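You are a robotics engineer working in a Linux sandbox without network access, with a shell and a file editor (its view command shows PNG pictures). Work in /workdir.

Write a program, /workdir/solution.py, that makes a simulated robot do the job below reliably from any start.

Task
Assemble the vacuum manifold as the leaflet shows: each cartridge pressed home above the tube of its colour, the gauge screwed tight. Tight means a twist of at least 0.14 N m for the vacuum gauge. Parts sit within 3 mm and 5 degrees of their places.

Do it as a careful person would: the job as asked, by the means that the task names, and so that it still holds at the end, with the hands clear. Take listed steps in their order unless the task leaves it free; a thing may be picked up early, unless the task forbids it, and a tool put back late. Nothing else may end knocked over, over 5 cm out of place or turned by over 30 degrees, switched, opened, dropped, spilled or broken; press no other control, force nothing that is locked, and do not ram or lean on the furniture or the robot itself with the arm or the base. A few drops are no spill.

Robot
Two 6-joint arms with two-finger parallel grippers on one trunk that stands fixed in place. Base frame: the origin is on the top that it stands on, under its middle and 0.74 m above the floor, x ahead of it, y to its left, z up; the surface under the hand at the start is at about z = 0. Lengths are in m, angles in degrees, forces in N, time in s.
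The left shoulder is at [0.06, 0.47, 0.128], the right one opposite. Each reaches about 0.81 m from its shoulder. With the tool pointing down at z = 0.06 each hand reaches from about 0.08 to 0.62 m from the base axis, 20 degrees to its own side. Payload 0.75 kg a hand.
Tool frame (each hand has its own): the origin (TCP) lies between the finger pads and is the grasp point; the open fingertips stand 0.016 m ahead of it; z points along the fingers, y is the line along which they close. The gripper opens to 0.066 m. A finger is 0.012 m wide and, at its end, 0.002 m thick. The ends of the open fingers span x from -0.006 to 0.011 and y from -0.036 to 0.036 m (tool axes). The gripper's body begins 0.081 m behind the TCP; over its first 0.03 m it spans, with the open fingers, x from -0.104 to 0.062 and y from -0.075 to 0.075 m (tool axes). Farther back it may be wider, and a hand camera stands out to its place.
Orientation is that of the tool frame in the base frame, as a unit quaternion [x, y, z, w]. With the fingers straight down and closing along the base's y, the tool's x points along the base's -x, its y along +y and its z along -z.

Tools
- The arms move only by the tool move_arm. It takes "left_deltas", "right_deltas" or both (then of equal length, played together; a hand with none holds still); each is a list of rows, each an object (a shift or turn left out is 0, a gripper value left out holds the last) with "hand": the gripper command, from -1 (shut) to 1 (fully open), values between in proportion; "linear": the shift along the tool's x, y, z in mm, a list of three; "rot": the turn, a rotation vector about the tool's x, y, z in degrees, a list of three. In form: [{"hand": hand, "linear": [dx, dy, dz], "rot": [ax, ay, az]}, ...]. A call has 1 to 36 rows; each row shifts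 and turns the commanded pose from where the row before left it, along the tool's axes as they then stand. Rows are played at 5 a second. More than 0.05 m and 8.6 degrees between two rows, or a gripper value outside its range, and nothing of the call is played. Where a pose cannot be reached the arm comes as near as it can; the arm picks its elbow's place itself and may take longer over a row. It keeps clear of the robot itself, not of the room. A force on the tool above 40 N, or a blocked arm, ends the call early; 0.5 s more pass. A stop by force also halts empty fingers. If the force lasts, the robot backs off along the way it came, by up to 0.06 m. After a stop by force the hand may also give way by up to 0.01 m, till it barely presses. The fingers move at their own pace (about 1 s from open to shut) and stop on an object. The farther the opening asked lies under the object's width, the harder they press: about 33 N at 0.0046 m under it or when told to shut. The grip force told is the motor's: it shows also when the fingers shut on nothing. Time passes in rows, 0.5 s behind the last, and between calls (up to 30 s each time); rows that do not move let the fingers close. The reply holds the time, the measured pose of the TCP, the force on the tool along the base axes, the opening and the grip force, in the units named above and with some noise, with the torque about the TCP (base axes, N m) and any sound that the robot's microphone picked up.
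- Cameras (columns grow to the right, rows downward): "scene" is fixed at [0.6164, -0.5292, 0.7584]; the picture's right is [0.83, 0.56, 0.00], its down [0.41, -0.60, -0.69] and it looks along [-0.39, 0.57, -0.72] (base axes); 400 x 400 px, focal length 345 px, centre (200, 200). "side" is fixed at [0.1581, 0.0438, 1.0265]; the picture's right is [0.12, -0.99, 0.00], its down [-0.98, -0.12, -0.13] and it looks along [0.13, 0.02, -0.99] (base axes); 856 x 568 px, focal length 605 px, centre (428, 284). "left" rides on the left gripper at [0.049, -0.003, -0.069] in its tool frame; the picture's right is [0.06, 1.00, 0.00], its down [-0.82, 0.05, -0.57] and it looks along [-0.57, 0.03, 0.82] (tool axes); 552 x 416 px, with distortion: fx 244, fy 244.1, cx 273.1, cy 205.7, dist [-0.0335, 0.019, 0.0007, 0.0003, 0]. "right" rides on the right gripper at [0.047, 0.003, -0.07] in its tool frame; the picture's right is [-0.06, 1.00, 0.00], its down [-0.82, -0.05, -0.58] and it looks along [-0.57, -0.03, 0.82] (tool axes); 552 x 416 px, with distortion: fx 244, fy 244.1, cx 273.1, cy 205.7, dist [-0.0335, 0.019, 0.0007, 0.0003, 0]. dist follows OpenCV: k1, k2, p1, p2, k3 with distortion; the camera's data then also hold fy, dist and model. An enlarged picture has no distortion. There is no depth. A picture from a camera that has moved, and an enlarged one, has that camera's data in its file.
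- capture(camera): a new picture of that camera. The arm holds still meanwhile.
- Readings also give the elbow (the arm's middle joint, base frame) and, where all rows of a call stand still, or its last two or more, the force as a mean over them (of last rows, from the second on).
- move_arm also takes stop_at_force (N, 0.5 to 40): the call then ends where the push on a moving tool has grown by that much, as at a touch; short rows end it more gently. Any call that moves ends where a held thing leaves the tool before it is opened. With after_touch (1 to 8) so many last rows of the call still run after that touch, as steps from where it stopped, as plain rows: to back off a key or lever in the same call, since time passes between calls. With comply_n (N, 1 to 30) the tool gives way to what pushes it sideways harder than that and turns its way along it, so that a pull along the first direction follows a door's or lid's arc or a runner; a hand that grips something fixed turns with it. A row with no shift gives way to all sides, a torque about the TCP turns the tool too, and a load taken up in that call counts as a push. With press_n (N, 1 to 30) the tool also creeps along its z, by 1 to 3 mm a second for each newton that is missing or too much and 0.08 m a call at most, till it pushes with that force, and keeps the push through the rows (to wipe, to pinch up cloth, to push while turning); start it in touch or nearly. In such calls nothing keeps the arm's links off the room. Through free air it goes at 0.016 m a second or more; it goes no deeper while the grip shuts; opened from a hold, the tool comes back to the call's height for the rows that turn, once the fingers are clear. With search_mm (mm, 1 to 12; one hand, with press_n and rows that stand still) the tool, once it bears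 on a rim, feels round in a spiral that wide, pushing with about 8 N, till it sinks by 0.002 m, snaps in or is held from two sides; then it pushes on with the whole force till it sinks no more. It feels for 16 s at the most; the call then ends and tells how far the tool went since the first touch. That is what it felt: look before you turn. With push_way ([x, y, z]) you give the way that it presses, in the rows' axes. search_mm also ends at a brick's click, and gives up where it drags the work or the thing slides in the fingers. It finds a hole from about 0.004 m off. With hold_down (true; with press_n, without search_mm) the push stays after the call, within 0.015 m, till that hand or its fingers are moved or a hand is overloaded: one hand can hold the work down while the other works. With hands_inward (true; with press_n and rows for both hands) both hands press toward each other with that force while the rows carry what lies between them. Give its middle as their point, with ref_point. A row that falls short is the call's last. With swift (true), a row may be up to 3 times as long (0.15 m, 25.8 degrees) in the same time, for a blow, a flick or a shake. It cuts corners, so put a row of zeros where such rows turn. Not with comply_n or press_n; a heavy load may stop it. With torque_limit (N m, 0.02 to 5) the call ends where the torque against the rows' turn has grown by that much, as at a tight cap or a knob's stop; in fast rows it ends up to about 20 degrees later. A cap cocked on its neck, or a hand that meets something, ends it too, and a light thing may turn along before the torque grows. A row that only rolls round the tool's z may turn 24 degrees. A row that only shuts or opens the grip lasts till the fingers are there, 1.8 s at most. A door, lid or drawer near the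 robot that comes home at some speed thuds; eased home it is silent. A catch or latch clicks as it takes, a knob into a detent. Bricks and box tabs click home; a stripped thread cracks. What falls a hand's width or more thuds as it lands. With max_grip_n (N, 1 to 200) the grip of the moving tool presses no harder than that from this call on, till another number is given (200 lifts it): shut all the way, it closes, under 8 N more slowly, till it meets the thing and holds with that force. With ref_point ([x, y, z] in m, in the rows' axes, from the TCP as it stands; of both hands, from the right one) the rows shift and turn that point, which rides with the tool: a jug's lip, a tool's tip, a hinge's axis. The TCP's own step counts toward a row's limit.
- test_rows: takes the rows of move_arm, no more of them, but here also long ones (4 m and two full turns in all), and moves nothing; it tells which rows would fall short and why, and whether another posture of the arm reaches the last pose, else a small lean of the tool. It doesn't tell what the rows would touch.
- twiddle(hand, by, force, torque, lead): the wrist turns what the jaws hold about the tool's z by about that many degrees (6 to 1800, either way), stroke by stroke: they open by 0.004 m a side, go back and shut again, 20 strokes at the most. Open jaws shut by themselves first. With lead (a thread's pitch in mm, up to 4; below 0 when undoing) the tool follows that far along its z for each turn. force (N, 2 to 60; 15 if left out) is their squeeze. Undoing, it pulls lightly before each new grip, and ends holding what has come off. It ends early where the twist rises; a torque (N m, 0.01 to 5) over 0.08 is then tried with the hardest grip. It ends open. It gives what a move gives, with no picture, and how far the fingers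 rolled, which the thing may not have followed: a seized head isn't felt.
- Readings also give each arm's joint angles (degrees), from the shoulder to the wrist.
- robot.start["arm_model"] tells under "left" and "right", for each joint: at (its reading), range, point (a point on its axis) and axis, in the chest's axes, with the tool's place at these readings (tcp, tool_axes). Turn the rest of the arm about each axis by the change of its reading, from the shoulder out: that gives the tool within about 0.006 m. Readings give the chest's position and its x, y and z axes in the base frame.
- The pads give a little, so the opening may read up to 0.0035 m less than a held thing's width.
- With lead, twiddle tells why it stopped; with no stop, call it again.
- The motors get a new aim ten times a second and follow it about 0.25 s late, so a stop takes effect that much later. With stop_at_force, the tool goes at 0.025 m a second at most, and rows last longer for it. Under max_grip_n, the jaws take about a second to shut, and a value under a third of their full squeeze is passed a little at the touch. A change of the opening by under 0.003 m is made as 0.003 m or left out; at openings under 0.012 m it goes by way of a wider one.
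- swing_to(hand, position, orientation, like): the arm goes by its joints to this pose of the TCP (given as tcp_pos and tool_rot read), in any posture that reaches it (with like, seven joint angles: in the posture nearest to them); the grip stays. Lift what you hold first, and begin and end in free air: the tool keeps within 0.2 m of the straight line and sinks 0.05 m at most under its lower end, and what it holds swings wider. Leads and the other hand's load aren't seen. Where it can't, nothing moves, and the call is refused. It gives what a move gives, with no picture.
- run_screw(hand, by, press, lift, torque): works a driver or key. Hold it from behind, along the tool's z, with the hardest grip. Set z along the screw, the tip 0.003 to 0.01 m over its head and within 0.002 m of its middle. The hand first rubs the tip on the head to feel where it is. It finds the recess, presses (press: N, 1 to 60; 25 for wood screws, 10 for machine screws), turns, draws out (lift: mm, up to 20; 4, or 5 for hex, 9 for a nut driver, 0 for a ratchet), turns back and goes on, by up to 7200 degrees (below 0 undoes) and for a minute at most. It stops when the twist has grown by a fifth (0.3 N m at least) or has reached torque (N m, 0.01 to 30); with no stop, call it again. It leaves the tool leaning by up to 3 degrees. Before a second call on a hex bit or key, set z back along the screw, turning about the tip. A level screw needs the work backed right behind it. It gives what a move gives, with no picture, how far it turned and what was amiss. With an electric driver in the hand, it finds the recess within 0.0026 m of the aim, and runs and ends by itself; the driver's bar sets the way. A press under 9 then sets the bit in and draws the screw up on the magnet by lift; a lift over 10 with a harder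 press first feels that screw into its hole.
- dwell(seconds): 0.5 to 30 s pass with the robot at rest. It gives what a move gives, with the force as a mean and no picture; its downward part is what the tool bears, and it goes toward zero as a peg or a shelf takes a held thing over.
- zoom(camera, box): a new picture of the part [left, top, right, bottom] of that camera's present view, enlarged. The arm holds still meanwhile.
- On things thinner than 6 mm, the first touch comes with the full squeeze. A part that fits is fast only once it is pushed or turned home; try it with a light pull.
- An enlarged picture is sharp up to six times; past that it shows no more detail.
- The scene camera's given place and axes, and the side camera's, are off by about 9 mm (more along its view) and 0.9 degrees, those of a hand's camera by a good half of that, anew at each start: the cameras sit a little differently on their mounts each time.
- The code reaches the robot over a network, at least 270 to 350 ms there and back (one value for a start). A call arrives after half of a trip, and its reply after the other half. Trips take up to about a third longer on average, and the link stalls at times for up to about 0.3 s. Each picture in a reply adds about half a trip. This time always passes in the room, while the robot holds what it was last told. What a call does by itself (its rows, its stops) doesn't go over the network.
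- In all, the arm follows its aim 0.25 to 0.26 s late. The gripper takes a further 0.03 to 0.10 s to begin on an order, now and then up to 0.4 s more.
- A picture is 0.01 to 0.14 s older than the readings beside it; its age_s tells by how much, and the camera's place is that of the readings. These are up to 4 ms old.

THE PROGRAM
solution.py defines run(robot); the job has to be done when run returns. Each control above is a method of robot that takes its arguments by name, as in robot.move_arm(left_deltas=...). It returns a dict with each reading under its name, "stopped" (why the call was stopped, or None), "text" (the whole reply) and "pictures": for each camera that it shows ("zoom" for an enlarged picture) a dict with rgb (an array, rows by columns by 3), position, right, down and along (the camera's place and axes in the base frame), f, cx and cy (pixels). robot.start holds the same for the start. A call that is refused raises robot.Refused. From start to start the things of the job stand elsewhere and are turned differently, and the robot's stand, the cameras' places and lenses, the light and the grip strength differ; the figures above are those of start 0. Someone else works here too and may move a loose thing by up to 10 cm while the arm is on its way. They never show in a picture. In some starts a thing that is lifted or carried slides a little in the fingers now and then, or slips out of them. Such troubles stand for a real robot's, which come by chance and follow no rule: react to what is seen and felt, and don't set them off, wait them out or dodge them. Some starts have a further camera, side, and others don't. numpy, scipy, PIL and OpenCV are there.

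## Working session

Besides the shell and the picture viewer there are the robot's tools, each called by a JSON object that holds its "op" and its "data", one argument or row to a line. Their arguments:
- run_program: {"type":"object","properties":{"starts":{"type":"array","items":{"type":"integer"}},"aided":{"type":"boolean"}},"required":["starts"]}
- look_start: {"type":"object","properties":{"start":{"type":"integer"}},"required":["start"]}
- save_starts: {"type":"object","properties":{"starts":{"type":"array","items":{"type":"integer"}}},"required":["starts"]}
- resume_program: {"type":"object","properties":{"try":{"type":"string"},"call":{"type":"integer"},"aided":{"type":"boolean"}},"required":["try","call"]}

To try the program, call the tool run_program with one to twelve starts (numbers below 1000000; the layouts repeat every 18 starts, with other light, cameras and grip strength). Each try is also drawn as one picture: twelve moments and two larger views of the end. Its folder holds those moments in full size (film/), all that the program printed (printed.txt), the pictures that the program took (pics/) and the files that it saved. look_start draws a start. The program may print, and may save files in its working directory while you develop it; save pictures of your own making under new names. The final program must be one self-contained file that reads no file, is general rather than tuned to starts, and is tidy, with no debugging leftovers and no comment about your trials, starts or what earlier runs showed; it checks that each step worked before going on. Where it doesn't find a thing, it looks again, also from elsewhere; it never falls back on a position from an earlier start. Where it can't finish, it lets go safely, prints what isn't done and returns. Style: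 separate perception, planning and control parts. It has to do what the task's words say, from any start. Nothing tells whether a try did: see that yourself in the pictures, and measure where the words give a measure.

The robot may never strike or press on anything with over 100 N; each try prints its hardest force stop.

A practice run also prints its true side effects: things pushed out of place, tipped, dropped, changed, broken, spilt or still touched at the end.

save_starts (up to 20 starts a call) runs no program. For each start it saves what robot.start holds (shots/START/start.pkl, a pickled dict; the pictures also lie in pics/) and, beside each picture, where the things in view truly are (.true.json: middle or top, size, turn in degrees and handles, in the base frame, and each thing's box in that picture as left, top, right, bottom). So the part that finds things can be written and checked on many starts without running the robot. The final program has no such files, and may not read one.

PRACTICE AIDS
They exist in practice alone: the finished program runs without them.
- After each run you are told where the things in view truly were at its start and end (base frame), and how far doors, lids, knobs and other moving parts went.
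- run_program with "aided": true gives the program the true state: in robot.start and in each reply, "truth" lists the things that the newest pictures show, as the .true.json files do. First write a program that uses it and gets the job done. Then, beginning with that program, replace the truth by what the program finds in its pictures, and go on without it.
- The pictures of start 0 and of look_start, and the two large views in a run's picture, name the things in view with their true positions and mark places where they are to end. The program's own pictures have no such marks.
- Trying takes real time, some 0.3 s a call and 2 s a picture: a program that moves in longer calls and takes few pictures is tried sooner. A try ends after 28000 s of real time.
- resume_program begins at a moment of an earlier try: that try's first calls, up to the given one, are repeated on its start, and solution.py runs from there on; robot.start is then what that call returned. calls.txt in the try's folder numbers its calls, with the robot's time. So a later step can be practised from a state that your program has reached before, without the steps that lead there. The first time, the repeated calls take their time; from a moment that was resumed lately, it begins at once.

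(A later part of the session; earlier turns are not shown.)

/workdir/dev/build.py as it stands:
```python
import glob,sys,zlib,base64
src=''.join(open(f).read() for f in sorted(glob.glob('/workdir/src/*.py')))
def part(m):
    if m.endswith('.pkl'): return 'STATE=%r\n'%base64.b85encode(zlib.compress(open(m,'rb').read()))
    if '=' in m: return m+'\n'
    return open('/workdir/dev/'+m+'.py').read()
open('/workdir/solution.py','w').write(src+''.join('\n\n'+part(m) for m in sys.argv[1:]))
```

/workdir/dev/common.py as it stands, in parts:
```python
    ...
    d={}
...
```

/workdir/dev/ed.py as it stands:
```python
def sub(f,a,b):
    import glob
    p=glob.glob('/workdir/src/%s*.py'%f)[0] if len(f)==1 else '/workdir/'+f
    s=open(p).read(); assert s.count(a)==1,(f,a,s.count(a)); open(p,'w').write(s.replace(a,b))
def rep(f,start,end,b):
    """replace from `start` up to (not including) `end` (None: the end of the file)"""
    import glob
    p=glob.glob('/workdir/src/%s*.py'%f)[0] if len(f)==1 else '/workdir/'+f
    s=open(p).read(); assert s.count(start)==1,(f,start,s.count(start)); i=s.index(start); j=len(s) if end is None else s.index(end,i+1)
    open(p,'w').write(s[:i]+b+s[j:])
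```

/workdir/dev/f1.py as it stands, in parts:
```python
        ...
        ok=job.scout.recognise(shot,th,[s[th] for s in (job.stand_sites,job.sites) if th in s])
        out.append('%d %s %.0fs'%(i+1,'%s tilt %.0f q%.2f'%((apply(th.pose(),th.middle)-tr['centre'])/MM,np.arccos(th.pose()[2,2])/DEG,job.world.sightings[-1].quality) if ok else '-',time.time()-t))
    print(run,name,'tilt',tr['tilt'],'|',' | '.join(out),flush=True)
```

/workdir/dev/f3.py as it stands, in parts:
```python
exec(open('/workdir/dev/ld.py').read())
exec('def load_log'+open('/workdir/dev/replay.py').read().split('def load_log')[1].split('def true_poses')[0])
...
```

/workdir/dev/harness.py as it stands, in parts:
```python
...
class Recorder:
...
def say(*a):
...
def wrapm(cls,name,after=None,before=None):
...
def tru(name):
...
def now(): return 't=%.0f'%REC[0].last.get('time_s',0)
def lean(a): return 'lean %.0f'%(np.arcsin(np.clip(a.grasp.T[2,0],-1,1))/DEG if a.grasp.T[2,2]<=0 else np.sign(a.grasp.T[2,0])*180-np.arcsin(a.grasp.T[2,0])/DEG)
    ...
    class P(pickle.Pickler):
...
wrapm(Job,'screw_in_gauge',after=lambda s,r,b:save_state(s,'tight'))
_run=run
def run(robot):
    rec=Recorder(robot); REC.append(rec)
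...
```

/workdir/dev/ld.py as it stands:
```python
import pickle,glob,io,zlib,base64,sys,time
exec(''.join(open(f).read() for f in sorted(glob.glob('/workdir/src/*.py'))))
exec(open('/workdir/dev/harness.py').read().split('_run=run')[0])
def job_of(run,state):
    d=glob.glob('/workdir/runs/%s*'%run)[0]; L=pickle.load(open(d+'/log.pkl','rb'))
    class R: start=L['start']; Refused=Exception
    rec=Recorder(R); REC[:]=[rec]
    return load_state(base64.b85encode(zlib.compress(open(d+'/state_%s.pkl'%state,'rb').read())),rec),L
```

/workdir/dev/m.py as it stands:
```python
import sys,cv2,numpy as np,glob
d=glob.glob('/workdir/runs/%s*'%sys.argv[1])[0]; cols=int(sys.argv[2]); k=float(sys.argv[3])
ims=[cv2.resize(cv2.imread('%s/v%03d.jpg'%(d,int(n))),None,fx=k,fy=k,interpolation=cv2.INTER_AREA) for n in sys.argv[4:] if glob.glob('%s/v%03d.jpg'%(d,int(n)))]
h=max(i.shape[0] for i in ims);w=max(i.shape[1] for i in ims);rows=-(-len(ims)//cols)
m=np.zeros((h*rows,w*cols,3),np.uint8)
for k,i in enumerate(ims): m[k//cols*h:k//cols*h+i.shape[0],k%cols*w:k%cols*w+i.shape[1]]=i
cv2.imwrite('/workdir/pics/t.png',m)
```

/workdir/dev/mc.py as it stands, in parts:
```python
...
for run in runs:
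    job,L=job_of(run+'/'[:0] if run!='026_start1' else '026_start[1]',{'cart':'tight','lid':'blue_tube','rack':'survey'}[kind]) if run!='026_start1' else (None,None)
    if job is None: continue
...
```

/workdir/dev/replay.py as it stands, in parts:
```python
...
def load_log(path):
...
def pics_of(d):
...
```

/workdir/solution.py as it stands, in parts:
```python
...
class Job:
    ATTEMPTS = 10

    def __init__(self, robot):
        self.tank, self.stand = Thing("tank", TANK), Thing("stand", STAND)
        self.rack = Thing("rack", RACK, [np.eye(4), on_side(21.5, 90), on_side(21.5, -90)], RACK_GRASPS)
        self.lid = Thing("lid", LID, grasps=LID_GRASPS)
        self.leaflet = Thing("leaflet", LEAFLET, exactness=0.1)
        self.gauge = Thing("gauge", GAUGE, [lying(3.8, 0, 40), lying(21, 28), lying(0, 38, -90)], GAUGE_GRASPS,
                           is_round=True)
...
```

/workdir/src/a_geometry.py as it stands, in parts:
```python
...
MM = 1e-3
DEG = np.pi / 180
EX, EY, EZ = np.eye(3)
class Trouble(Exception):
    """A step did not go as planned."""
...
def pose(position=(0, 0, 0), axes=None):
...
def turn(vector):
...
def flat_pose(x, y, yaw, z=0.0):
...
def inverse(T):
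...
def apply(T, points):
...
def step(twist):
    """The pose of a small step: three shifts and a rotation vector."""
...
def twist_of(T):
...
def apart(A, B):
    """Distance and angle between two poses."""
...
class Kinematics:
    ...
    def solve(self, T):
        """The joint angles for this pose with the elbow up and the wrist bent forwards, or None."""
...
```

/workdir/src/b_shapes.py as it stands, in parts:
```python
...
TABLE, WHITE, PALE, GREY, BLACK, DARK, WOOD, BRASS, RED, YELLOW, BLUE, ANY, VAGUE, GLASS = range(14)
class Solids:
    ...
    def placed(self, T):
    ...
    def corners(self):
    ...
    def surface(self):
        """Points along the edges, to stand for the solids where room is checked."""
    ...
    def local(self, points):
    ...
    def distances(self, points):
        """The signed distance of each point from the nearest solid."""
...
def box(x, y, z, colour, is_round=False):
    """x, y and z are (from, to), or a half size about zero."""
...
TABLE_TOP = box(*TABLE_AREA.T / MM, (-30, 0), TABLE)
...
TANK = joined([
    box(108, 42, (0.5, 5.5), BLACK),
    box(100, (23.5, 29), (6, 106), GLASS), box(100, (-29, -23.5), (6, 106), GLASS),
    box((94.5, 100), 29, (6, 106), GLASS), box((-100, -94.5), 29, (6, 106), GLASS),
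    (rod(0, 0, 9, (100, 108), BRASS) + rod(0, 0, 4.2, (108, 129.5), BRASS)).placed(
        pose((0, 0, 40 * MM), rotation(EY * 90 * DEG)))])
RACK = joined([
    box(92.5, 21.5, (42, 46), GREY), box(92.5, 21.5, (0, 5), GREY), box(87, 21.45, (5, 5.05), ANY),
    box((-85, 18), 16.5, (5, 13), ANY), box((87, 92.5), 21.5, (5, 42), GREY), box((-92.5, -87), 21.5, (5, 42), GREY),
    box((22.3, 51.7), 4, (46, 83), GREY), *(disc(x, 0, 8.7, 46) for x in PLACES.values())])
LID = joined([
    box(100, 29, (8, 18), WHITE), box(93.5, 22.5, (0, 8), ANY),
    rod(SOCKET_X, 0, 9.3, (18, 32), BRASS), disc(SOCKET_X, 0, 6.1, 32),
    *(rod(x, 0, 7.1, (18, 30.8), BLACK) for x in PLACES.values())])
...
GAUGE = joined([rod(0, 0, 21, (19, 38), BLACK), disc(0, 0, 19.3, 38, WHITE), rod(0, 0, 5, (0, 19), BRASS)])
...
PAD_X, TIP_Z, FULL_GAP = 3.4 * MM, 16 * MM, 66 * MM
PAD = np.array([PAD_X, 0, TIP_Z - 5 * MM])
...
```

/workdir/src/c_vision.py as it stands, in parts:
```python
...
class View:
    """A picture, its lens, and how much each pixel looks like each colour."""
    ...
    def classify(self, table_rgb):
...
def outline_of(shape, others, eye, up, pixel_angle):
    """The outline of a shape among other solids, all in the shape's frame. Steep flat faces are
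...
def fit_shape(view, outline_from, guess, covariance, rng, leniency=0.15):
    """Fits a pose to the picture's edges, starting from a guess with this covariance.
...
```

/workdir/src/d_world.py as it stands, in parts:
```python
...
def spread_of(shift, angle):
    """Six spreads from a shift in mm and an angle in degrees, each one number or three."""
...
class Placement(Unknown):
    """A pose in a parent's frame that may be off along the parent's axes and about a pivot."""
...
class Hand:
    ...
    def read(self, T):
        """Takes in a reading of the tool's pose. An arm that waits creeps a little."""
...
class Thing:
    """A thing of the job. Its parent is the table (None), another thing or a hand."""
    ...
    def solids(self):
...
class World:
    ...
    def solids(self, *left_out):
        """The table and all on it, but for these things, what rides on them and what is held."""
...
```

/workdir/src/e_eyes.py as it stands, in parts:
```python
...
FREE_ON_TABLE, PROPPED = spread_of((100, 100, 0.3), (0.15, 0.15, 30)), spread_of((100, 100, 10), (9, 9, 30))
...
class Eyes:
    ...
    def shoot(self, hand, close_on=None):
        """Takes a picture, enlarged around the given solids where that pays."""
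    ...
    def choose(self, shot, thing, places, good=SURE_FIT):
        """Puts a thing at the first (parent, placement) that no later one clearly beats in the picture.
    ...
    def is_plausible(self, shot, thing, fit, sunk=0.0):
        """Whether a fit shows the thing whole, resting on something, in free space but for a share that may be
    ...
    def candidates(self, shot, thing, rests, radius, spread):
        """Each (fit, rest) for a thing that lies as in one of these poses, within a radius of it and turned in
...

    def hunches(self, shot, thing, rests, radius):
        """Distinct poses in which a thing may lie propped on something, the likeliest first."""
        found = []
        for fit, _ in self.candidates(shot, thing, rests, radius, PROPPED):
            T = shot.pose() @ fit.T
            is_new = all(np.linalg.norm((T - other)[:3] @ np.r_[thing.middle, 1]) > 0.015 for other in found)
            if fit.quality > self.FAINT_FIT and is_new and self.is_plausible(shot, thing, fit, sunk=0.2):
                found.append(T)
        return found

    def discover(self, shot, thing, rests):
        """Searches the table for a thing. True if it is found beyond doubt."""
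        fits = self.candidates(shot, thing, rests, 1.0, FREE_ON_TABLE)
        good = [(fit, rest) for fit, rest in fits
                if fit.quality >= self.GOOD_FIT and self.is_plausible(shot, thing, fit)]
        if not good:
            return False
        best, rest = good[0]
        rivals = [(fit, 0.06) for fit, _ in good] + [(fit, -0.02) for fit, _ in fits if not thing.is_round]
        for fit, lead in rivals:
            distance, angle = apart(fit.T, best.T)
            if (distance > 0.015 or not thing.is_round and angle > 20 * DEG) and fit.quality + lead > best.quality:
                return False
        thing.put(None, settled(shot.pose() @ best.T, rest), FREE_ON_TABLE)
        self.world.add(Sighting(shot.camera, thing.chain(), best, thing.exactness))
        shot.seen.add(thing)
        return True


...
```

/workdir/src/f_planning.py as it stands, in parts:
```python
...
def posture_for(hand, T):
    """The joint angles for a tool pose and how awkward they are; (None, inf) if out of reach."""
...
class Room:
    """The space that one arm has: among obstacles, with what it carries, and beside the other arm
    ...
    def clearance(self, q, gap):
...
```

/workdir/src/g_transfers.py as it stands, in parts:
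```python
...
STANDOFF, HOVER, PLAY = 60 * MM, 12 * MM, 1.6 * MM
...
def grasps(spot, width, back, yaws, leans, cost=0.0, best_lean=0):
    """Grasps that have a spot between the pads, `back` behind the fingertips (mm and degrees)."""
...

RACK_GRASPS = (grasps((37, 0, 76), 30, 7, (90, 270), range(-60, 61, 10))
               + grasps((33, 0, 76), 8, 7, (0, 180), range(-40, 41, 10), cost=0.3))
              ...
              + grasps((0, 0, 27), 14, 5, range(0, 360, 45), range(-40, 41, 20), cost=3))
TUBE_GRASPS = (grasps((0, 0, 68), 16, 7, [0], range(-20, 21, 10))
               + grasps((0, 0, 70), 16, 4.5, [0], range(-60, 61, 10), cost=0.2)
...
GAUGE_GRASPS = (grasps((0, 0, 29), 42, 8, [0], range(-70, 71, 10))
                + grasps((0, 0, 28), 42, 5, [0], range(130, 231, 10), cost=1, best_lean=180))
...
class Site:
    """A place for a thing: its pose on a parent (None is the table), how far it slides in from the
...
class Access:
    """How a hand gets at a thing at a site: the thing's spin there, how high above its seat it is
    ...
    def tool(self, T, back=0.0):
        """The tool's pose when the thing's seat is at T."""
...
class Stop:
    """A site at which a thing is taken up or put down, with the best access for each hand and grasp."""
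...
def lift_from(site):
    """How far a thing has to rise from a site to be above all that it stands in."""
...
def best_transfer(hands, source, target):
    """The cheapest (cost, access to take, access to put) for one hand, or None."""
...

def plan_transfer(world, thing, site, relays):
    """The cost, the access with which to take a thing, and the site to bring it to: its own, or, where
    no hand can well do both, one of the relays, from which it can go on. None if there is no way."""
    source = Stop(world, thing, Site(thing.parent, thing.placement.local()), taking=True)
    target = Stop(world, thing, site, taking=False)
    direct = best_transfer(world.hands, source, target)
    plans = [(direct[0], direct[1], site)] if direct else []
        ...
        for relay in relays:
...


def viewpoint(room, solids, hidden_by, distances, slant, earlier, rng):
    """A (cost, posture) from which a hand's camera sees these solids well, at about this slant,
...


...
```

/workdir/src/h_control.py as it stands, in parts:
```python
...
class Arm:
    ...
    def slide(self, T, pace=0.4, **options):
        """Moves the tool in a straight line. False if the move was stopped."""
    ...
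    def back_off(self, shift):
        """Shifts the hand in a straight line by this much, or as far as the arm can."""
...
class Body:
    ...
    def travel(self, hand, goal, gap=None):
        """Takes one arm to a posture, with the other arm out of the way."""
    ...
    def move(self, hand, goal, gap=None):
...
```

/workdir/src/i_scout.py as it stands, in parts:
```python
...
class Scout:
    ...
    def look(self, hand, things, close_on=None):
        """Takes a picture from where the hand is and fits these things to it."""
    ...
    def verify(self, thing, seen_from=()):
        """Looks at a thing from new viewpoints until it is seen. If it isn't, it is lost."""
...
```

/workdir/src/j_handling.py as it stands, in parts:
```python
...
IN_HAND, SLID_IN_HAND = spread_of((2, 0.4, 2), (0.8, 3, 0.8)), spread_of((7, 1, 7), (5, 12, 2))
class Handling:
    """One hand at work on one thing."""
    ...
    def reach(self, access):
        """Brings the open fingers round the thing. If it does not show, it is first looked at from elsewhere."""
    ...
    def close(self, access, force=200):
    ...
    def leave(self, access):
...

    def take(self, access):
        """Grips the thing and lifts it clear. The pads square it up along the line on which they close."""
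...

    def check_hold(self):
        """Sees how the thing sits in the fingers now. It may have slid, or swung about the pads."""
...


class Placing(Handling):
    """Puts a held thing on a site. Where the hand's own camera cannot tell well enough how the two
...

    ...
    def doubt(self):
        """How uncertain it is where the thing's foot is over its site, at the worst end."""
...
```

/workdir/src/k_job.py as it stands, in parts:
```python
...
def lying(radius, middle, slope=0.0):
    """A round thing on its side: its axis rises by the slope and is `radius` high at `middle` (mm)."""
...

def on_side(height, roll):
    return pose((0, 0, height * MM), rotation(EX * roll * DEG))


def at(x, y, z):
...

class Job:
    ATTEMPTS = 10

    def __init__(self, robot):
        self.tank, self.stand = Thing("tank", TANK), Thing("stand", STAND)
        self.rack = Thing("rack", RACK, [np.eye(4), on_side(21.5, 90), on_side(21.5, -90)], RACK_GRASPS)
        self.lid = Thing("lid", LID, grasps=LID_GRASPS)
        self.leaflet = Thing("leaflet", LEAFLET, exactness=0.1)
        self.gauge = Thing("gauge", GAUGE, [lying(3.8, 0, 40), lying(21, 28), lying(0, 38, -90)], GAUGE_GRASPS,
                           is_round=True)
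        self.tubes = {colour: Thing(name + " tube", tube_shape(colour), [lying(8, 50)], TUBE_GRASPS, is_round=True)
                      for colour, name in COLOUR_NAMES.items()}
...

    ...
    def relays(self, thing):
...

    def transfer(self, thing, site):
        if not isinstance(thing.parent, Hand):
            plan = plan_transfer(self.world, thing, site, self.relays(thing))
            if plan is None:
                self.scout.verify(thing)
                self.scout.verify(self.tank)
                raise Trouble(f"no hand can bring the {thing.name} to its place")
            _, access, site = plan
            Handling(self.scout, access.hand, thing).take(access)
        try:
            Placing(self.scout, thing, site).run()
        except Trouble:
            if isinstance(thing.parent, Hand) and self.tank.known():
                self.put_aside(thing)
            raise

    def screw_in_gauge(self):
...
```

View /workdir/pics/t.png

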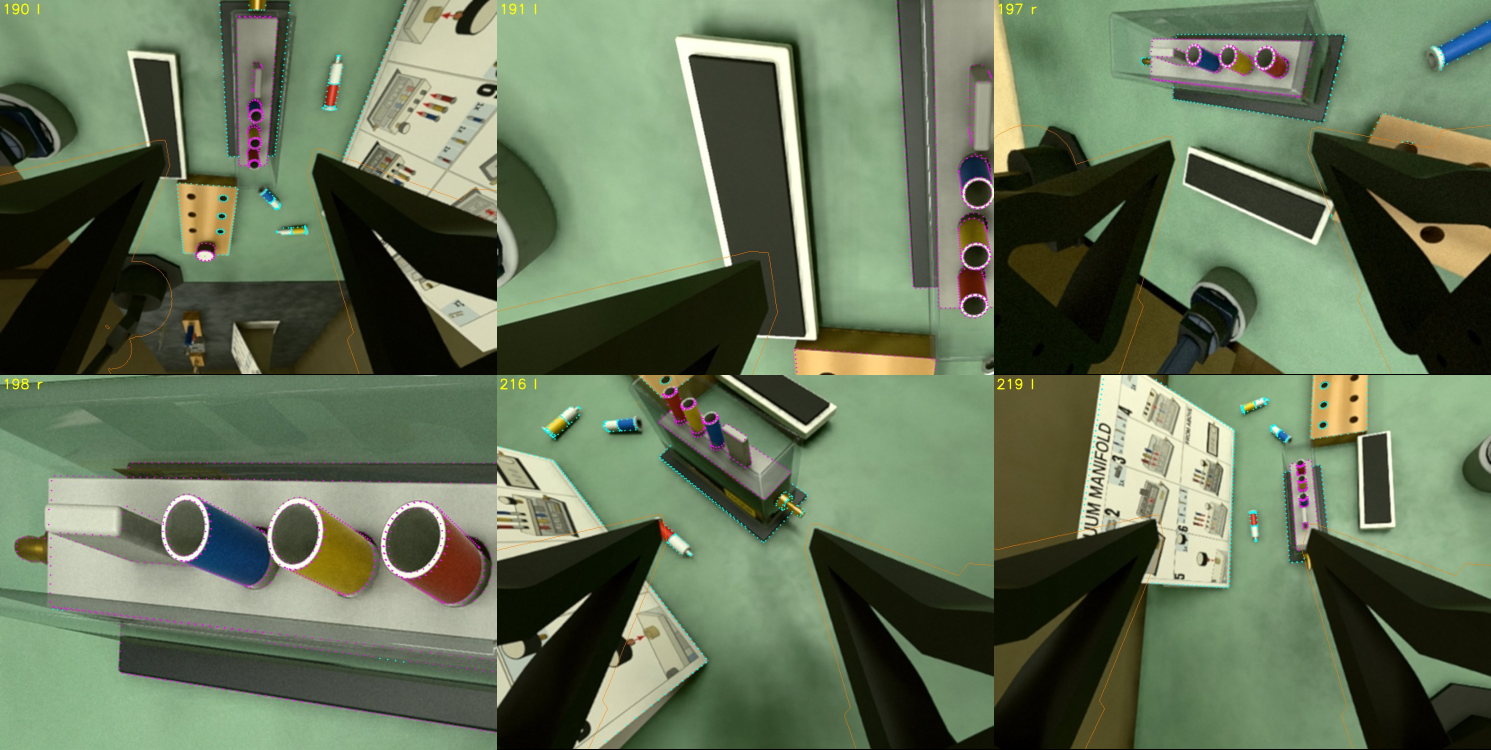

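```bash
cd /workdir; export OMP_NUM_THREADS=1 OPENBLAS_NUM_THREADS=1; cat > /tmp/e.py <<'E'
exec(open('/workdir/dev/ed.py').read())
sub('b','''    box(100, 29, (8, 18), WHITE), box(93.5, 22.5, (0, 8), ANY),
''','''    box(100, 29, (8, 18), WHITE), box(93.5, 22.5, (0, 8), ANY), box(93.4, 22.4, (-0.05, 0), BLACK),
''')
rep('e','''    def hunches(self''','''    def discover(self''','''    def hunches(self, shot, thing, rests, radius):
        """Distinct poses in which a thing may lie propped on something, the likeliest first."""
        found, (least, sunk) = [], (self.FAINT_FIT, 0.2) if thing.is_round else (self.SURE_FIT, 0)
        for fit, _ in self.candidates(shot, thing, rests, radius, PROPPED):
            T = shot.pose() @ fit.T
            is_new = all(np.linalg.norm(apply(T - other, thing.middle)) > 0.015 for other in found)
            if fit.quality > least and is_new and self.is_plausible(shot, thing, fit, sunk):
                found.append(T)
        return found

''')
sub('e','''        """Searches the table for a thing. True if it is found beyond doubt."""
''','''        """Searches the table for a thing. True if it is found beyond doubt, though from below its ends look alike."""
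''')
sub('e','''        for fit, lead in rivals:
            distance, angle = apart(fit.T, best.T)
            if (distance > 0.015 or not thing.is_round and angle > 20 * DEG) and fit.quality + lead > best.quality:
''','''        turn_shows = not thing.is_round and rest[2, 2] > -0.5
        for fit, lead in rivals:
            distance, angle = apart(fit.T, best.T)
            if (distance > 0.015 or turn_shows and angle > 20 * DEG) and fit.quality + lead > best.quality:
''')
rep('g','RACK_GRASPS = ','TUBE_GRASPS = ','''def underside_grasps(xs, z, width):
    return [grasp for x in xs for grasp in grasps((x, 0, z), width, 4.5, (0, 180), range(130, 231, 20), 1, 180)]


RACK_GRASPS = (grasps((37, 0, 76), 30, 7, (90, 270), range(-60, 61, 10))
               + grasps((33, 0, 76), 8, 7, (0, 180), range(-40, 41, 10), cost=0.3)
               + underside_grasps([0], 1.5, 43))
LID_GRASPS = (grasps((4, 0, 15), 58, 4.5, (0, 180), range(-40, 41, 10))
              + grasps((0, 0, 27), 14, 5, range(0, 360, 45), range(-60, 61, 20), cost=3)
              + underside_grasps([-36, 40], 11, 58))
''')
rep('g','def plan_transfer(','def viewpoint(','''class Meeting:
    """Where one hand passes a thing to the other: the giver's posture, and each hand's access."""

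    def __init__(self, T, take, put):
        self.giving, self.taking = (
            Access(access.hand, access.grasp, 0, 0, access.opening, -(T @ access.grasp.T)[:3, 2], 0)
            for access in (take, put))
        postures = [posture_for(access.hand, access.tool(T, back))
                    for access in (self.giving, self.taking) for back in (0, STANDOFF)]
        self.postures, self.cost = [q for q, _ in postures], np.mean([cost for _, cost in postures])

    def is_clear(self, world, thing):
        giver, taker, obstacles = self.giving.hand, self.taking.hand, world.solids(thing)
        given, left, taken, waiting = self.postures
        load = thing.shape.placed(inverse(self.giving.grasp.T))
        return (Room(world, giver, obstacles, load).clearance(given, FULL_GAP) > 0.03
                and Room(world, taker, obstacles, beside=[given]).clearance(taken, FULL_GAP) > 6 * MM
                and Room(world, taker, obstacles, beside=[given]).clearance(waiting, FULL_GAP) > 0.025
                and Room(world, giver, obstacles, beside=[taken]).clearance(left, FULL_GAP) > 0.025)


def plan_hand_over(world, source, target, rng):
    """The (cost, access to take, meeting) for turning a thing over between the hands, or None.
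    They meet with its top somewhat upwards, where that is well lit."""
    thing, best = source.thing, None
    takes, puts = ([access for access in itertools.starmap(stop.access, itertools.product(world.hands, thing.grasps))
                    if access] for stop in (source, target))
    pairs = [(take, put) for take in takes for put in puts if take.hand is not put.hand]
    for _ in range(12000 if pairs else 0):
        take, put = pairs[rng.integers(len(pairs))]
        cost = take.cost + take.grasp.cost + put.cost + put.grasp.cost
        T = flat_pose(rng.uniform(0.2, 0.45), rng.uniform(-0.15, 0.15), rng.uniform(0, 7), rng.uniform(0.24, 0.36))
        T = T @ turn(EY * rng.uniform(35, 65) * DEG) @ turn(EZ * rng.uniform(0, 7))
        if not best or cost < best[0]:
            meeting = Meeting(T, take, put)
            if cost + meeting.cost < (best[0] if best else np.inf) and meeting.is_clear(world, thing):
                best = cost + meeting.cost, take, meeting
    return best


def plan_relay(world, source, target, relays):
    """The (cost, access to take, relay) for putting a thing down on the way and taking it anew, or None."""
    def plans():
        for relay in relays:
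            first = best_transfer(world.hands, source, Stop(world, source.thing, relay, taking=False))
            second = first and best_transfer(world.hands, Stop(world, source.thing, relay, taking=True), target)
            if second:
                yield 1.5 + 0.5 * first[0] + second[0], first[1], relay

    return min(itertools.islice(plans(), 12), key=lambda plan: plan[0], default=None)


def plan_transfer(world, thing, site, relays, rng):
    """The cost, the access with which to take a thing, and where to bring it: to its own site, or, where no
    hand can well do both, to a relay or to the other hand. None if there is no way."""
    source = Stop(world, thing, Site(thing.parent, thing.placement.local()), taking=True)
    target = Stop(world, thing, site, taking=False)
    direct = best_transfer(world.hands, source, target)
    plans = [(direct[0], direct[1], site)] if direct else []
    can_take = any(itertools.starmap(source.access, itertools.product(world.hands, thing.grasps)))
    if can_take and thing.parent is None and (not direct or direct[0] > 3.5):
        upside_down = not thing.is_round and thing.pose()[2, 2] < -0.5
        plans.append(plan_hand_over(world, source, target, rng) if upside_down else
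                     plan_relay(world, source, target, relays))
    return min(filter(None, plans), key=lambda plan: plan[0], default=None)


''')
rep('j','''    def take(self, access):''','''    def check_hold(self):''','''    def note_hold(self, access):
        """The thing now rides with this hand. The pads have squared it up along the line on which they close."""
        planned = inverse(turn(EZ * access.spin) @ access.grasp.T)
        off = twist_of(inverse(self.hand.pose()) @ self.thing.pose() @ inverse(planned)) * [1, 0, 1, 0, 1, 0]
        self.thing.put(self.hand, step(off) @ planned, IN_HAND, pivot=PAD)
        self.thing.width = access.grasp.width

    def take(self, access):
        """Grips the thing and lifts it clear."""
        self.reach(access)
        self.close(access)
        lift = HOVER + lift_from(Site(self.thing.parent, self.thing.placement.local()))
        self.note_hold(access)
        self.arm.back_off(EZ * (lift + 3 * MM))
        self.check_hold()

''')
sub('j','''class Placing(Handling):''','''class Receiving(Handling):
    """Takes a thing out of the other hand, which holds it from below."""

    def __init__(self, scout, thing, meeting):
        super().__init__(scout, meeting.taking.hand, thing)
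        self.meeting, self.giver = meeting, Handling(scout, meeting.giving.hand, thing)

    def run(self):
        self.body.travel(self.giver.hand, self.meeting.postures[0])
        self.giver.check_hold()
        self.reach(self.meeting.taking)
        self.close(self.meeting.taking)
        self.note_hold(self.meeting.taking)
        self.giver.leave(self.meeting.giving)
        self.check_hold()

    def approach(self, access, blind=False):
        """Only now does it show which end of the thing is which."""
        thing, eyes = self.thing, self.scout.eyes
        self.body.move(self.hand, self.hand.kinematics.solve(access.tool(thing.pose(), STANDOFF)), access.opening)
        places = [(thing.parent, Placement(thing.placement.local() @ turn(EZ * spin), IN_HAND, PAD))
                  for spin in (0, np.pi)]
        if not eyes.choose(eyes.shoot(self.hand), thing, places, eyes.GOOD_FIT):
            raise Trouble(f"the {thing.name} does not show in the other hand")
        access.spin = np.pi * (thing.placement is places[1][1])
        self.arm.slide(access.tool(thing.pose(), 22 * MM))
        self.look()
        return True

    def give_up(self, access, reason):
        self.leave(access)
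        raise Trouble(reason)


class Placing(Handling):''')
rep('k','''    def transfer(self''','''        except Trouble:
            if isinstance''','''    def transfer(self, thing, site):
        goal = site
        if not isinstance(thing.parent, Hand):
            plan = plan_transfer(self.world, thing, site, self.relays(thing), self.scout.rng)
            if plan is None:
                self.scout.verify(thing)
                self.scout.verify(self.tank)
                raise Trouble(f"no hand can bring the {thing.name} to its place")
            _, access, goal = plan
            Handling(self.scout, access.hand, thing).take(access)
        try:
            if isinstance(goal, Meeting):
                Receiving(self.scout, thing, goal).run()
                goal = site
            Placing(self.scout, thing, goal).run()
''')
rep('k','''        self.rack = Thing("rack"''','''        self.leaflet =''','''        self.rack = Thing("rack", RACK, RACK_RESTS, RACK_GRASPS)
        self.lid = Thing("lid", LID, LID_RESTS, LID_GRASPS)
''')
sub('k','''        self.gauge = Thing("gauge", GAUGE, [lying(3.8, 0, 40), lying(21, 28), lying(0, 38, -90)], GAUGE_GRASPS,
                           is_round=True)
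''','''        self.gauge = Thing("gauge", GAUGE, GAUGE_RESTS, GAUGE_GRASPS, is_round=True)
''')
sub('k','''def on_side(height, roll):
''','''def rolled(height, roll):
''')
sub('k','''class Job:
''','''# The ways in which a thing can come to rest on the table, the usual one first.
RACK_RESTS = [np.eye(4), rolled(21.5, 90), rolled(21.5, -90), at(0, 0, 72.1) @ turn(EY * -162.1 * DEG)]
LID_RESTS = [np.eye(4), rolled(31.6, 180), rolled(31, 147), rolled(31, -147), rolled(29, 90), rolled(29, -90)]
GAUGE_RESTS = [lying(3.8, 0, 40), lying(21, 28), lying(0, 38, -90)]


class Job:
''')
E
python3 /tmp/e.py; python3 dev/lint.py; cat > dev/mc3.py <<'E'
exec(open('/workdir/dev/ld.py').read())
rng=np.random.default_rng(0)
for r in RACK_RESTS: print(apply(r,[[22.3*MM,0,83*MM],[-92.5*MM,0,46*MM]])[:,2]/MM,RACK.placed(r).corners()[:,2].min()/MM)
for run in sys.argv[3:]:
    name=sys.argv[1]; job,L=job_of(run,'blue_tube' if name=='lid' else 'survey'); th=getattr(job,name); w=job.world
    for k in eval(sys.argv[2]):
        rest=th.rests[k]; out=[]
        while len(out)<3:
            T=flat_pose(rng.uniform(0.12,0.45),rng.uniform(-0.15,0.4),rng.uniform(0,7))@rest
            if w.solids(th)[1:].distances(apply(T,th.shape.surface())).min()<0.004: continue
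            th.put(None,T,FREE_ON_TABLE); t=time.time(); p=plan_transfer(w,th,job.sites[th],job.relays(th),rng)
            out.append('%s %.0fs'%('%.1f %s %s %s'%(p[0],p[1].hand.name[0],lean(p[1]),type(p[2]).__name__+('*' if p[2] is job.sites[th] else '')) if p else 'NONE',time.time()-t))
        print(run,k,' | '.join(out),flush=True)
E
(timeout 500 python3 dev/mc3.py lid "[1,2,4]" 039_start80 039_start72 > /tmp/a.txt 2>&1 & timeout 500 python3 dev/mc3.py rack "[3,1]" 039_start80 039_start74 > /tmp/b.txt 2>&1; wait); cat /tmp/a.txt /tmp/b.txt
```

```text
once: ['__add__']
attrs never read: []
unused in extend {'parent'}
unused in approach {'blind'}
[83. 46.] 0.0
[21.5 21.5] 0.0
[21.5 21.5] 0.0
[-0.  -0.1] -0.1038297249363225
039_start80 1 2.6 l lean -170 Meeting 2s | 2.5 l lean -170 Meeting 2s | 1.8 r lean -170 Meeting 2s
039_start80 2 3.4 r lean 170 Meeting 2s | 4.2 l lean 170 Meeting 2s | 4.2 l lean -170 Meeting 2s
039_start80 4 NONE 0s | NONE 0s | 3.9 l lean 40 Site 2s
039_start72 1 2.7 l lean -170 Meeting 2s | 2.6 l lean 170 Meeting 2s | 2.7 l lean 170 Meeting 2s
039_start72 2 4.4 l lean -170 Meeting 2s | 3.8 r lean -170 Meeting 2s | 4.2 l lean -170 Meeting 2s
039_start72 4 4.8 r lean -60 Site 2s | 4.0 r lean 40 Site* 2s | 4.1 l lean 40 Site* 2s
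[83. 46.] 0.0
[21.5 21.5] 0.0
[21.5 21.5] 0.0
[-0.  -0.1] -0.1038297249363225
039_start80 3 3.1 l lean -170 Meeting 2s | 1.4 r lean 170 Meeting 2s | 1.4 r lean -170 Meeting 2s
039_start80 1 NONE 0s | NONE 0s | 2.4 l lean 40 Site 1s
039_start74 3 1.6 l lean -170 Meeting 2s | 1.5 r lean 170 Meeting 2s | 1.6 l lean -170 Meeting 2s
039_start74 1 2.4 l lean 50 Site 1s | 2.2 l lean 50 Site 1s | 2.3 l lean 60 Site 1s
```

```bash
cd /workdir; cat >> dev/harness.py <<'E'
wrapm(Receiving,'run',before=lambda s:say('RECEIVE',s.hand.name,now(),lean(s.meeting.taking),[ (q/DEG).round() for q in s.meeting.postures[::2]]),after=lambda s,r,b:say('RECEIVED',tru(s.thing.name)))
E
python3 - <<'E'
s=open('/workdir/dev/harness.py').read()
l=s[s.rindex("wrapm(Receiving"):]; s=s[:s.rindex("wrapm(Receiving")].replace("_run=run\n",l+"_run=run\n"); open('/workdir/dev/harness.py','w').write(s)
E
python3 dev/build.py harness runs/039_start80/state_blue_tube.pkl 'LOSE="lid"' HAND=0 p1; sed -i 's/ATTEMPTS = 10/ATTEMPTS = 2/' solution.py
```

```text
(no output)
```

{"op": "resume_program", "data": {
  "try": "039_start80",
  "call": 187,
  "aided": true
}}

```text
start 80: the program ran to its end; ended at 511 s after 72 calls; force stops 0; side effects: none; picture: runs/040_start80/film.png
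truly, at the start (base frame, m): manifold tank middle [0.328, 0.063, 0.053], turned 94.0 degrees; collection rack middle [0.447, 0.372, 0.042], turned -101.0 degrees; manifold lid middle [0.076, 0.207, 0.016], turned -120.0 degrees; red collection tube middle [0.223, -0.18, 0.042], turned -94.0 degrees; yellow collection tube middle [0.22, -0.23, 0.042], turned -94.0 degrees; blue collection tube middle [0.226, -0.13, 0.042], turned -94.0 degrees; vacuum gauge middle [0.246, -0.287, 0.04], turned -94.0 degrees; red cartridge middle [0.444, 0.075, 0.009], turned 96.0 degrees; yellow cartridge middle [0.449, -0.258, 0.009], turned -170.0 degrees; blue cartridge middle [0.384, -0.156, 0.009], turned -50.0 degrees; cartridge stand middle [0.251, -0.212, 0.016], turned -94.0 degrees; leaflet middle [0.602, 0.009, 0.133], turned -90.0 degrees
truly, at the end (base frame, m): manifold tank middle [0.328, 0.063, 0.053], turned 94.0 degrees; collection rack middle [0.327, 0.053, 0.056], turned 94.0 degrees; manifold lid middle [0.328, 0.053, 0.116], turned 94.0 degrees; red collection tube middle [0.33, -0.014, 0.057], turned -146.0 degrees; yellow collection tube middle [0.328, 0.019, 0.057], turned -147.0 degrees; blue collection tube middle [0.326, 0.054, 0.057], turned 164.0 degrees; vacuum gauge middle [0.246, -0.288, 0.04], turned -93.0 degrees; red cartridge middle [0.444, 0.075, 0.009], turned 96.0 degrees; yellow cartridge middle [0.449, -0.258, 0.009], turned -170.0 degrees; blue cartridge middle [0.384, -0.156, 0.009], turned -50.0 degrees; glassware stand middle [0.165, -0.83, 0.017], turned -90.0 degrees; cartridge stand middle [0.25, -0.214, 0.016], turned -93.0 degrees
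```

```bash
cd /workdir; grep -v -E "see (stand|tank|.* cartridge|leaflet|.* tube|rack)|MISS (.* tube|rack)" runs/040_start80/notes.txt | cut -c1-170 | head -70
```

```text
  0 STATE blue_tube
  0 FIND lid t=372
  3   discover lid True [195.5   6.8  31.6] [128.3 126.2  -0. ]
  3 VERIFY lid t=375
  8   r see lid q0.53 n612 moved [-1.4  1.4 -1.1] [0.  0.2 0. ]
  8 TAKE right lid t=390 lean 170 open 66 cost 0.0
 11   r MISS lid q0.42 n499
 11   r MISS lid q0.48 n500
 12   r MISS lid q0.45 n547
 12   r MISS lid q0.48 n547
 12 VERIFY lid t=398
 17   l see lid q0.52 n612 moved [ 1.2  0.  -1.5] [ 0.1 -0.1 -0.2]
 22   r MISS lid q0.42 n501
 22   r MISS lid q0.44 n502
 23   r MISS lid q0.46 n547
 23   r MISS lid q0.48 n549
 24   slide 37: off [ 0.6 -0.3  0.4] 0.2° F [1.2 0.5 3.2]
 25   r MISS lid q0.45 n489
 25   r MISS lid q0.47 n550
 26   slide 22: off [1.4 0.3 0.3] 0.3° F [0.4 0.5 3.4]
 27   grip 0 -> 57.5 32.1
 28   slide 35: off [-1.4 -2.9 -6.6] 1.3° F [ 0.4  1.  -7.7]
 29   choose lid 0 slid [ 3.6 -0.7  2.5] [ 0.   1.7 -1.2] [0.192, -0.001, 0.043] z[0.027, 0.059] yaw89.0 tilt180
 29 RECEIVE left t=431 lean 0 [array([ 57.,  16., 119., 139.,  81.,  28.]), array([ 68., -13., 114.,  17.,  24., -23.])]
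 33   choose lid False  [0.207, 0.033, 0.249] z[0.155, 0.344] yaw94.0 tilt58
 34   choose lid False  [0.207, 0.033, 0.249] z[0.154, 0.344] yaw94.0 tilt58
 37   choose lid 0 slid [-2.6 -0.1 -2.1] [ 0.3  1.  -0. ] [0.207, 0.033, 0.247] z[0.153, 0.342] yaw95.0 tilt58
 38   slide 38: off [ 0.1  1.7 -3.8] 0.7° F [-2.6  6.8 -2.5]
 39   l see lid q0.68 n153 moved [ 0.1 -0.4  0.2] [ 0.3 -0.1  0.2]
 40   slide 3: off [ 1.1 -0.  -0.5] 0.2° F [-4.7  5.9 -3.4]
 41   slide 20: off [-0.5  0.1 -0.5] 0.1° F [-3.3  5.6 -1.1]
 42   grip 0 -> 57.4 33.2
 43   grip 66 -> 66.0 0.1
 44   slide 60: off [-0.1  0.8  1.9] 0.3° F [ 5.2  7.4 -4.9]
 45   choose lid 0 slid [ 1.4 -0.2 -1.3] [ 0.   0.8 -0.1] [0.206, 0.031, 0.246] z[0.152, 0.341] yaw95.0 tilt58
 45 RECEIVED [0.206, 0.031, 0.246] z[0.152, 0.341] yaw95.0 tilt58
 45 PUT lid on tank t=462 h 0 open 66 cost 0.1
 50   choose lid 0 slid [-0.3  0.3  0.6] [ 0.3 -0.8  0.1] [0.326, 0.051, 0.143] z[0.125, 0.161] yaw94.0 tilt1
 51   WATCH
 54   r see lid q0.65 n130 moved [-2.1 -0.9  1.2] [ 0.6 -0.1  0.1]
 55   slide 13: off [ 0.7 -2.  -2. ] 0.5° F [ 10.  -15.7   0.3]
 56   l see lid q0.73 n167 moved [ 0.  0. -0.] [-0.1  0.  -0. ]
 57   r see lid q0.64 n199 moved [ 0.3 -0.   1. ] [0.1 0.  0.1]
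 57   foot [ 0.3 -3.4 11.7] tilt [ 0.5 -0.1] doubt 0.72 [0.329, 0.051, 0.128] z[0.111, 0.144] yaw93.0 tilt0
 58   slide 4: off [ 1.4 -0.9 -1.7] 0.2° F [ 10.9 -15.5  -0.6]
 59   slide 2: off [-0.4 -0.3 -0.7] 0.2° F [ 10.1 -15.5   0.8]
 60   slide 10: off [-0.3 -0.3  1.5] 0.3° F [ 2.7 -4.7  1.7]
 61   slide 2: off [-0.7  0.1 -0.2] 0.3° F [ 1.8 -1.4  3.9]
 62   l see lid q0.76 n165 moved [ 0.   0.1 -0. ] [ 0.1  0.1 -0. ]
 63   r see lid q0.67 n202 moved [ 0.2 -0.2  0.7] [0.1 0.1 0. ]
 63   foot [-1.3 -1.8  0.4] tilt [0.3 0.1] doubt 0.70 [0.328, 0.053, 0.116] z[0.1, 0.132] yaw94.0 tilt0
 63   IN 0.4 + 0.3
 64   slide 0: off [0.7 1.9 0.1] 0.2° F [ 3.9 -4.6  3.8]
 65   grip 66 -> 66.0 0.1
 66   slide 60: off [0.1 0.8 2.6] 0.5° F [-6.7 10.1 -6. ]
 67   l see lid q0.83 n182 moved [-1.6 -1.   0.2] [0.  0.3 0.1]
 68   r see lid q0.73 n252 moved [ 0.5  0.  -0.1] [0.1 0.1 0.1]
 68   foot [-1.1 -0.9  0.1] tilt [ 0.4 -0.1] doubt 0.66 [0.328, 0.053, 0.116] z[0.1, 0.132] yaw94.0 tilt0
 68 PLACED lid [-1.1 -0.9  0.1] tilt [ 0.4 -0.1] [0.328, 0.053, 0.116] z[0.1, 0.132] yaw94.0 tilt0
 68 STATE lid
 72 END t=510
```

```bash
cd /workdir; python3 dev/m.py 040_start80 2 0.65 8 12 33 37
```

```text
(no output)
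```

View /workdir/pics/t.png

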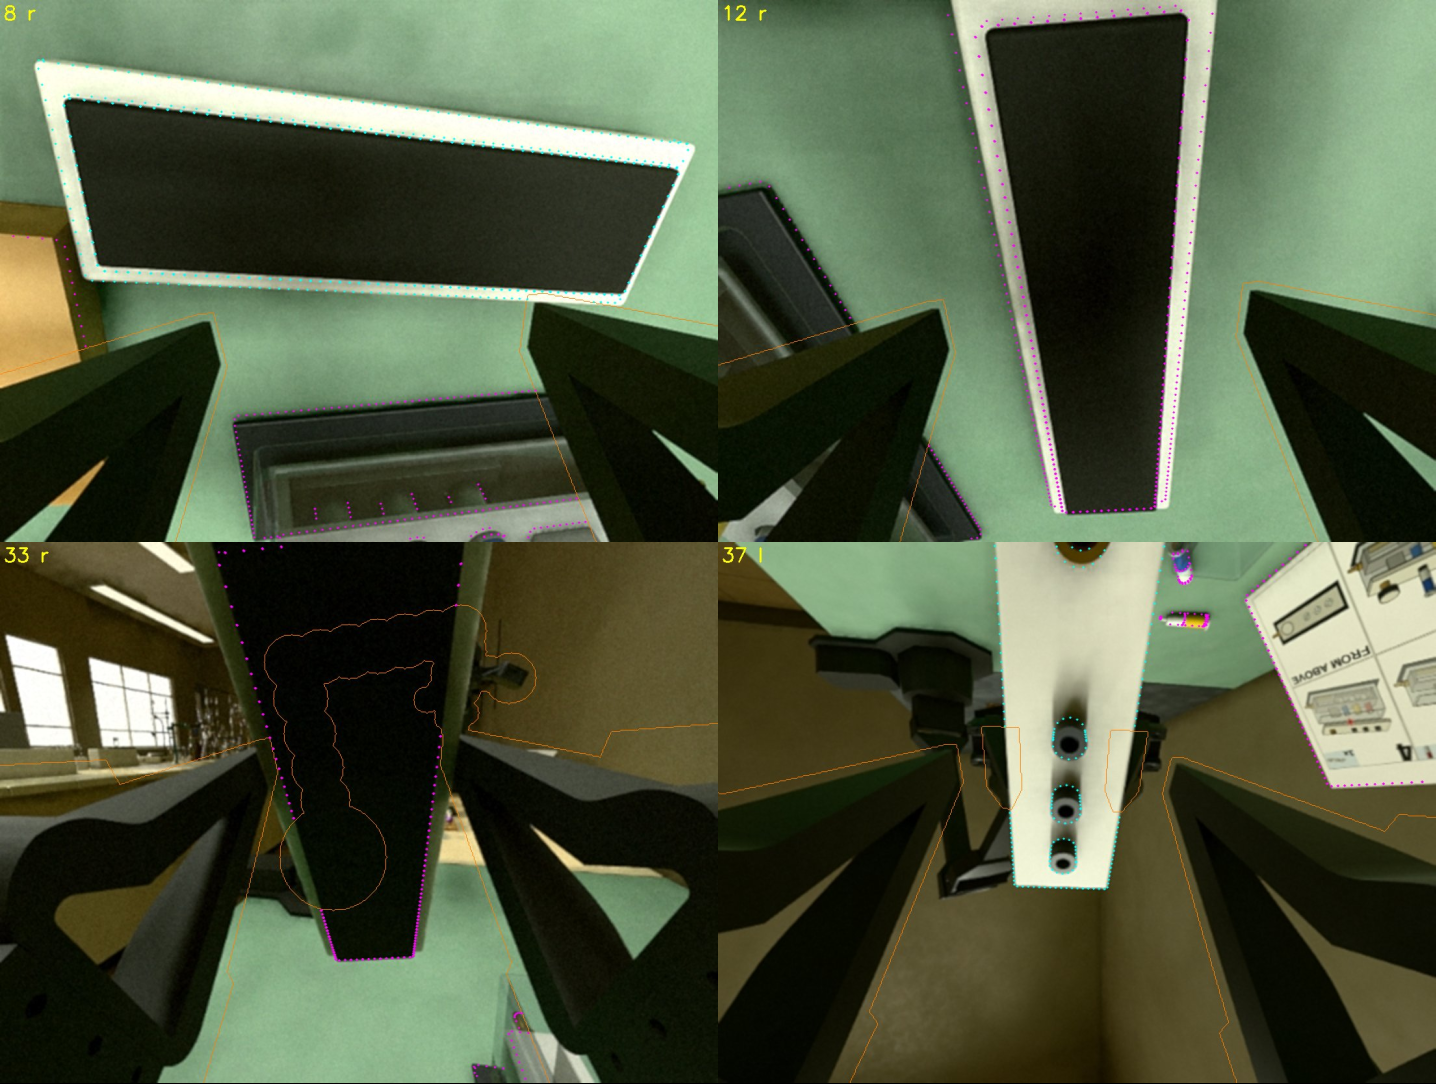

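```bash
cd /workdir; export OMP_NUM_THREADS=1 OPENBLAS_NUM_THREADS=1; cat > dev/f4.py <<'E'
exec(open('/workdir/dev/ld.py').read())
exec('def load_log'+open('/workdir/dev/replay.py').read().split('def load_log')[1].split('def true_poses')[0])
def views(run,lo,hi):
    L=load_log('/workdir/runs/'+run); P={i+1:p for i,_,_,_,p in pics_of(L)}
    for e in L['notes']:
        if e[0]=='shot' and lo<=e[1]<=hi and 'lid' in e[4]:
            v=View(P[e[1]]); v.clear=np.unpackbits(e[10])[:v.clear.size].reshape(v.clear.shape); v.classify(e[6])
            yield e[1],v,inverse(e[3])@e[4]['lid'],e[4]
def q(shape,v,T,poses):
    at=poses['lid']; others=(TABLE_TOP+TANK.placed(poses['tank'])).placed(inverse(at))
    f=fit_shape(v,lambda T:outline_of(shape,others,inverse(T)[:3,3],at[2,:3],1/v.focal),T,np.diag(spread_of(2,1.5)**2),np.random.default_rng(0),0.6)
    return f.quality if f else 0
def lid(x,y,z0,c): return LID[:1]+box(x,y,(z0,8),c)+LID[3:]
V=list(views('040_start80',3,25)); print([n for n,*_ in V])
for x,y,z0 in [(93.5,22.5,0),(93,22,0),(92.5,21.5,0),(92,21,0),(91.5,20.5,0),(93,22,2),(93.5,22.5,2),(92.5,21.5,2),(92,21,-1),(94,23,3)]:
    print(x,y,z0,np.array([q(lid(x,y,z0,BLACK),v,T,p) for n,v,T,p in V]).round(2).tolist())
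E
timeout 500 python3 dev/f4.py
```

```text
[3, 8, 11, 12, 17, 22, 23, 25]
93.5 22.5 0 [0.58, 0.41, 0.58, 0.62, 0.41, 0.61, 0.63, 0.58]
93 22 0 [0.62, 0.53, 0.72, 0.68, 0.62, 0.72, 0.68, 0.61]
92.5 21.5 0 [0.77, 0.66, 0.87, 0.88, 0.76, 0.88, 0.88, 0.84]
92 21 0 [0.8, 0.74, 0.89, 0.83, 0.7, 0.9, 0.83, 0.82]
91.5 20.5 0 [0.82, 0.59, 0.79, 0.67, 0.5, 0.8, 0.64, 0.61]
93 22 2 [0.76, 0.7, 0.83, 0.88, 0.82, 0.85, 0.88, 0.86]
93.5 22.5 2 [0.65, 0.53, 0.65, 0.6, 0.53, 0.65, 0.67, 0.59]
92.5 21.5 2 [0.82, 0.88, 0.87, 0.93, 0.86, 0.95, 0.93, 0.89]
92 21 -1 [0.82, 0.69, 0.87, 0.76, 0.69, 0.88, 0.75, 0.59]
94 23 3 [0.62, 0.5, 0.57, 0.58, 0.34, 0.58, 0.59, 0.57]
```

```bash
cd /workdir; export OMP_NUM_THREADS=1 OPENBLAS_NUM_THREADS=1; python3 - <<'E'
s=open('/workdir/dev/f4.py').read()
s=s[:s.index('def lid(')]+'''
def lid(x,y,z0,z1,c): return box(100,29,(z1,18),WHITE)+box(x,y,(z0,z1),c)+LID[3:]
V=list(views('040_start80',3,25))
U=[]
for run in ('039_start72','039_start75','039_start78','039_start81'):
    n=open('/workdir/runs/%s/notes.txt'%run).read().split('\\n'); a=int([l for l in n if 'STATE blue_tube' in l][0].split()[0]); b=int([l for l in n if 'STATE lid' in l][0].split()[0])
    U+=list(views(run,a,b))+list(views(run,b+100,b+140))
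base=np.array([q(LID[:2]+LID[3:],v,T,p) for n,v,T,p in U]); U=[u for u,b in zip(U,base) if b>0.45]; base=base[base>0.45]; print(len(U),base.mean())
for a in [(93.5,22.5,0,8,ANY),(92.5,21.5,2,8,BLACK),(92.5,21.5,0,6,BLACK),(92.5,21.5,0.5,7,BLACK),(92.5,21.5,1,7,BLACK),(92.5,21.5,1,8,BLACK)]:
    u=np.array([q(lid(*a),v,T,p) for n,v,T,p in U])
    print(a,np.array([q(lid(*a),v,T,p) for n,v,T,p in V]).round(2).tolist(),'upright %.3f min %.2f'%(u.mean(),u.min()),np.sort(u-base)[[0,1,2,-3,-2,-1]].round(2).tolist(),flush=True)
'''
open('/workdir/dev/f4.py','w').write(s)
E
timeout 560 python3 dev/f4.py
```

```text
101 0.6464493485450971
(93.5, 22.5, 0, 8, 11) [0.58, 0.43, 0.64, 0.69, 0.48, 0.56, 0.69, 0.61] upright 0.646 min 0.47 [0.0, 0.0, 0.0, 0.0, 0.0, 0.0]
(92.5, 21.5, 2, 8, 4) [0.82, 0.88, 0.87, 0.93, 0.86, 0.95, 0.93, 0.89] upright 0.645 min 0.47 [-0.15, -0.06, -0.05, 0.02, 0.03, 0.07]
(92.5, 21.5, 0, 6, 4) [0.81, 0.88, 0.88, 0.93, 0.86, 0.95, 0.93, 0.88] upright 0.639 min 0.47 [-0.16, -0.11, -0.07, 0.0, 0.01, 0.01]
(92.5, 21.5, 0.5, 7, 4) [0.8, 0.9, 0.94, 0.93, 0.86, 0.95, 0.93, 0.89] upright 0.636 min 0.47 [-0.17, -0.16, -0.14, 0.01, 0.02, 0.03]
(92.5, 21.5, 1, 7, 4) [0.81, 0.88, 0.88, 0.92, 0.86, 0.95, 0.93, 0.88] upright 0.638 min 0.47 [-0.21, -0.19, -0.11, 0.01, 0.02, 0.04]
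(92.5, 21.5, 1, 8, 4) [0.78, 0.85, 0.92, 0.92, 0.78, 0.93, 0.92, 0.88] upright 0.642 min 0.47 [-0.2, -0.15, -0.06, 0.04, 0.04, 0.05]
```

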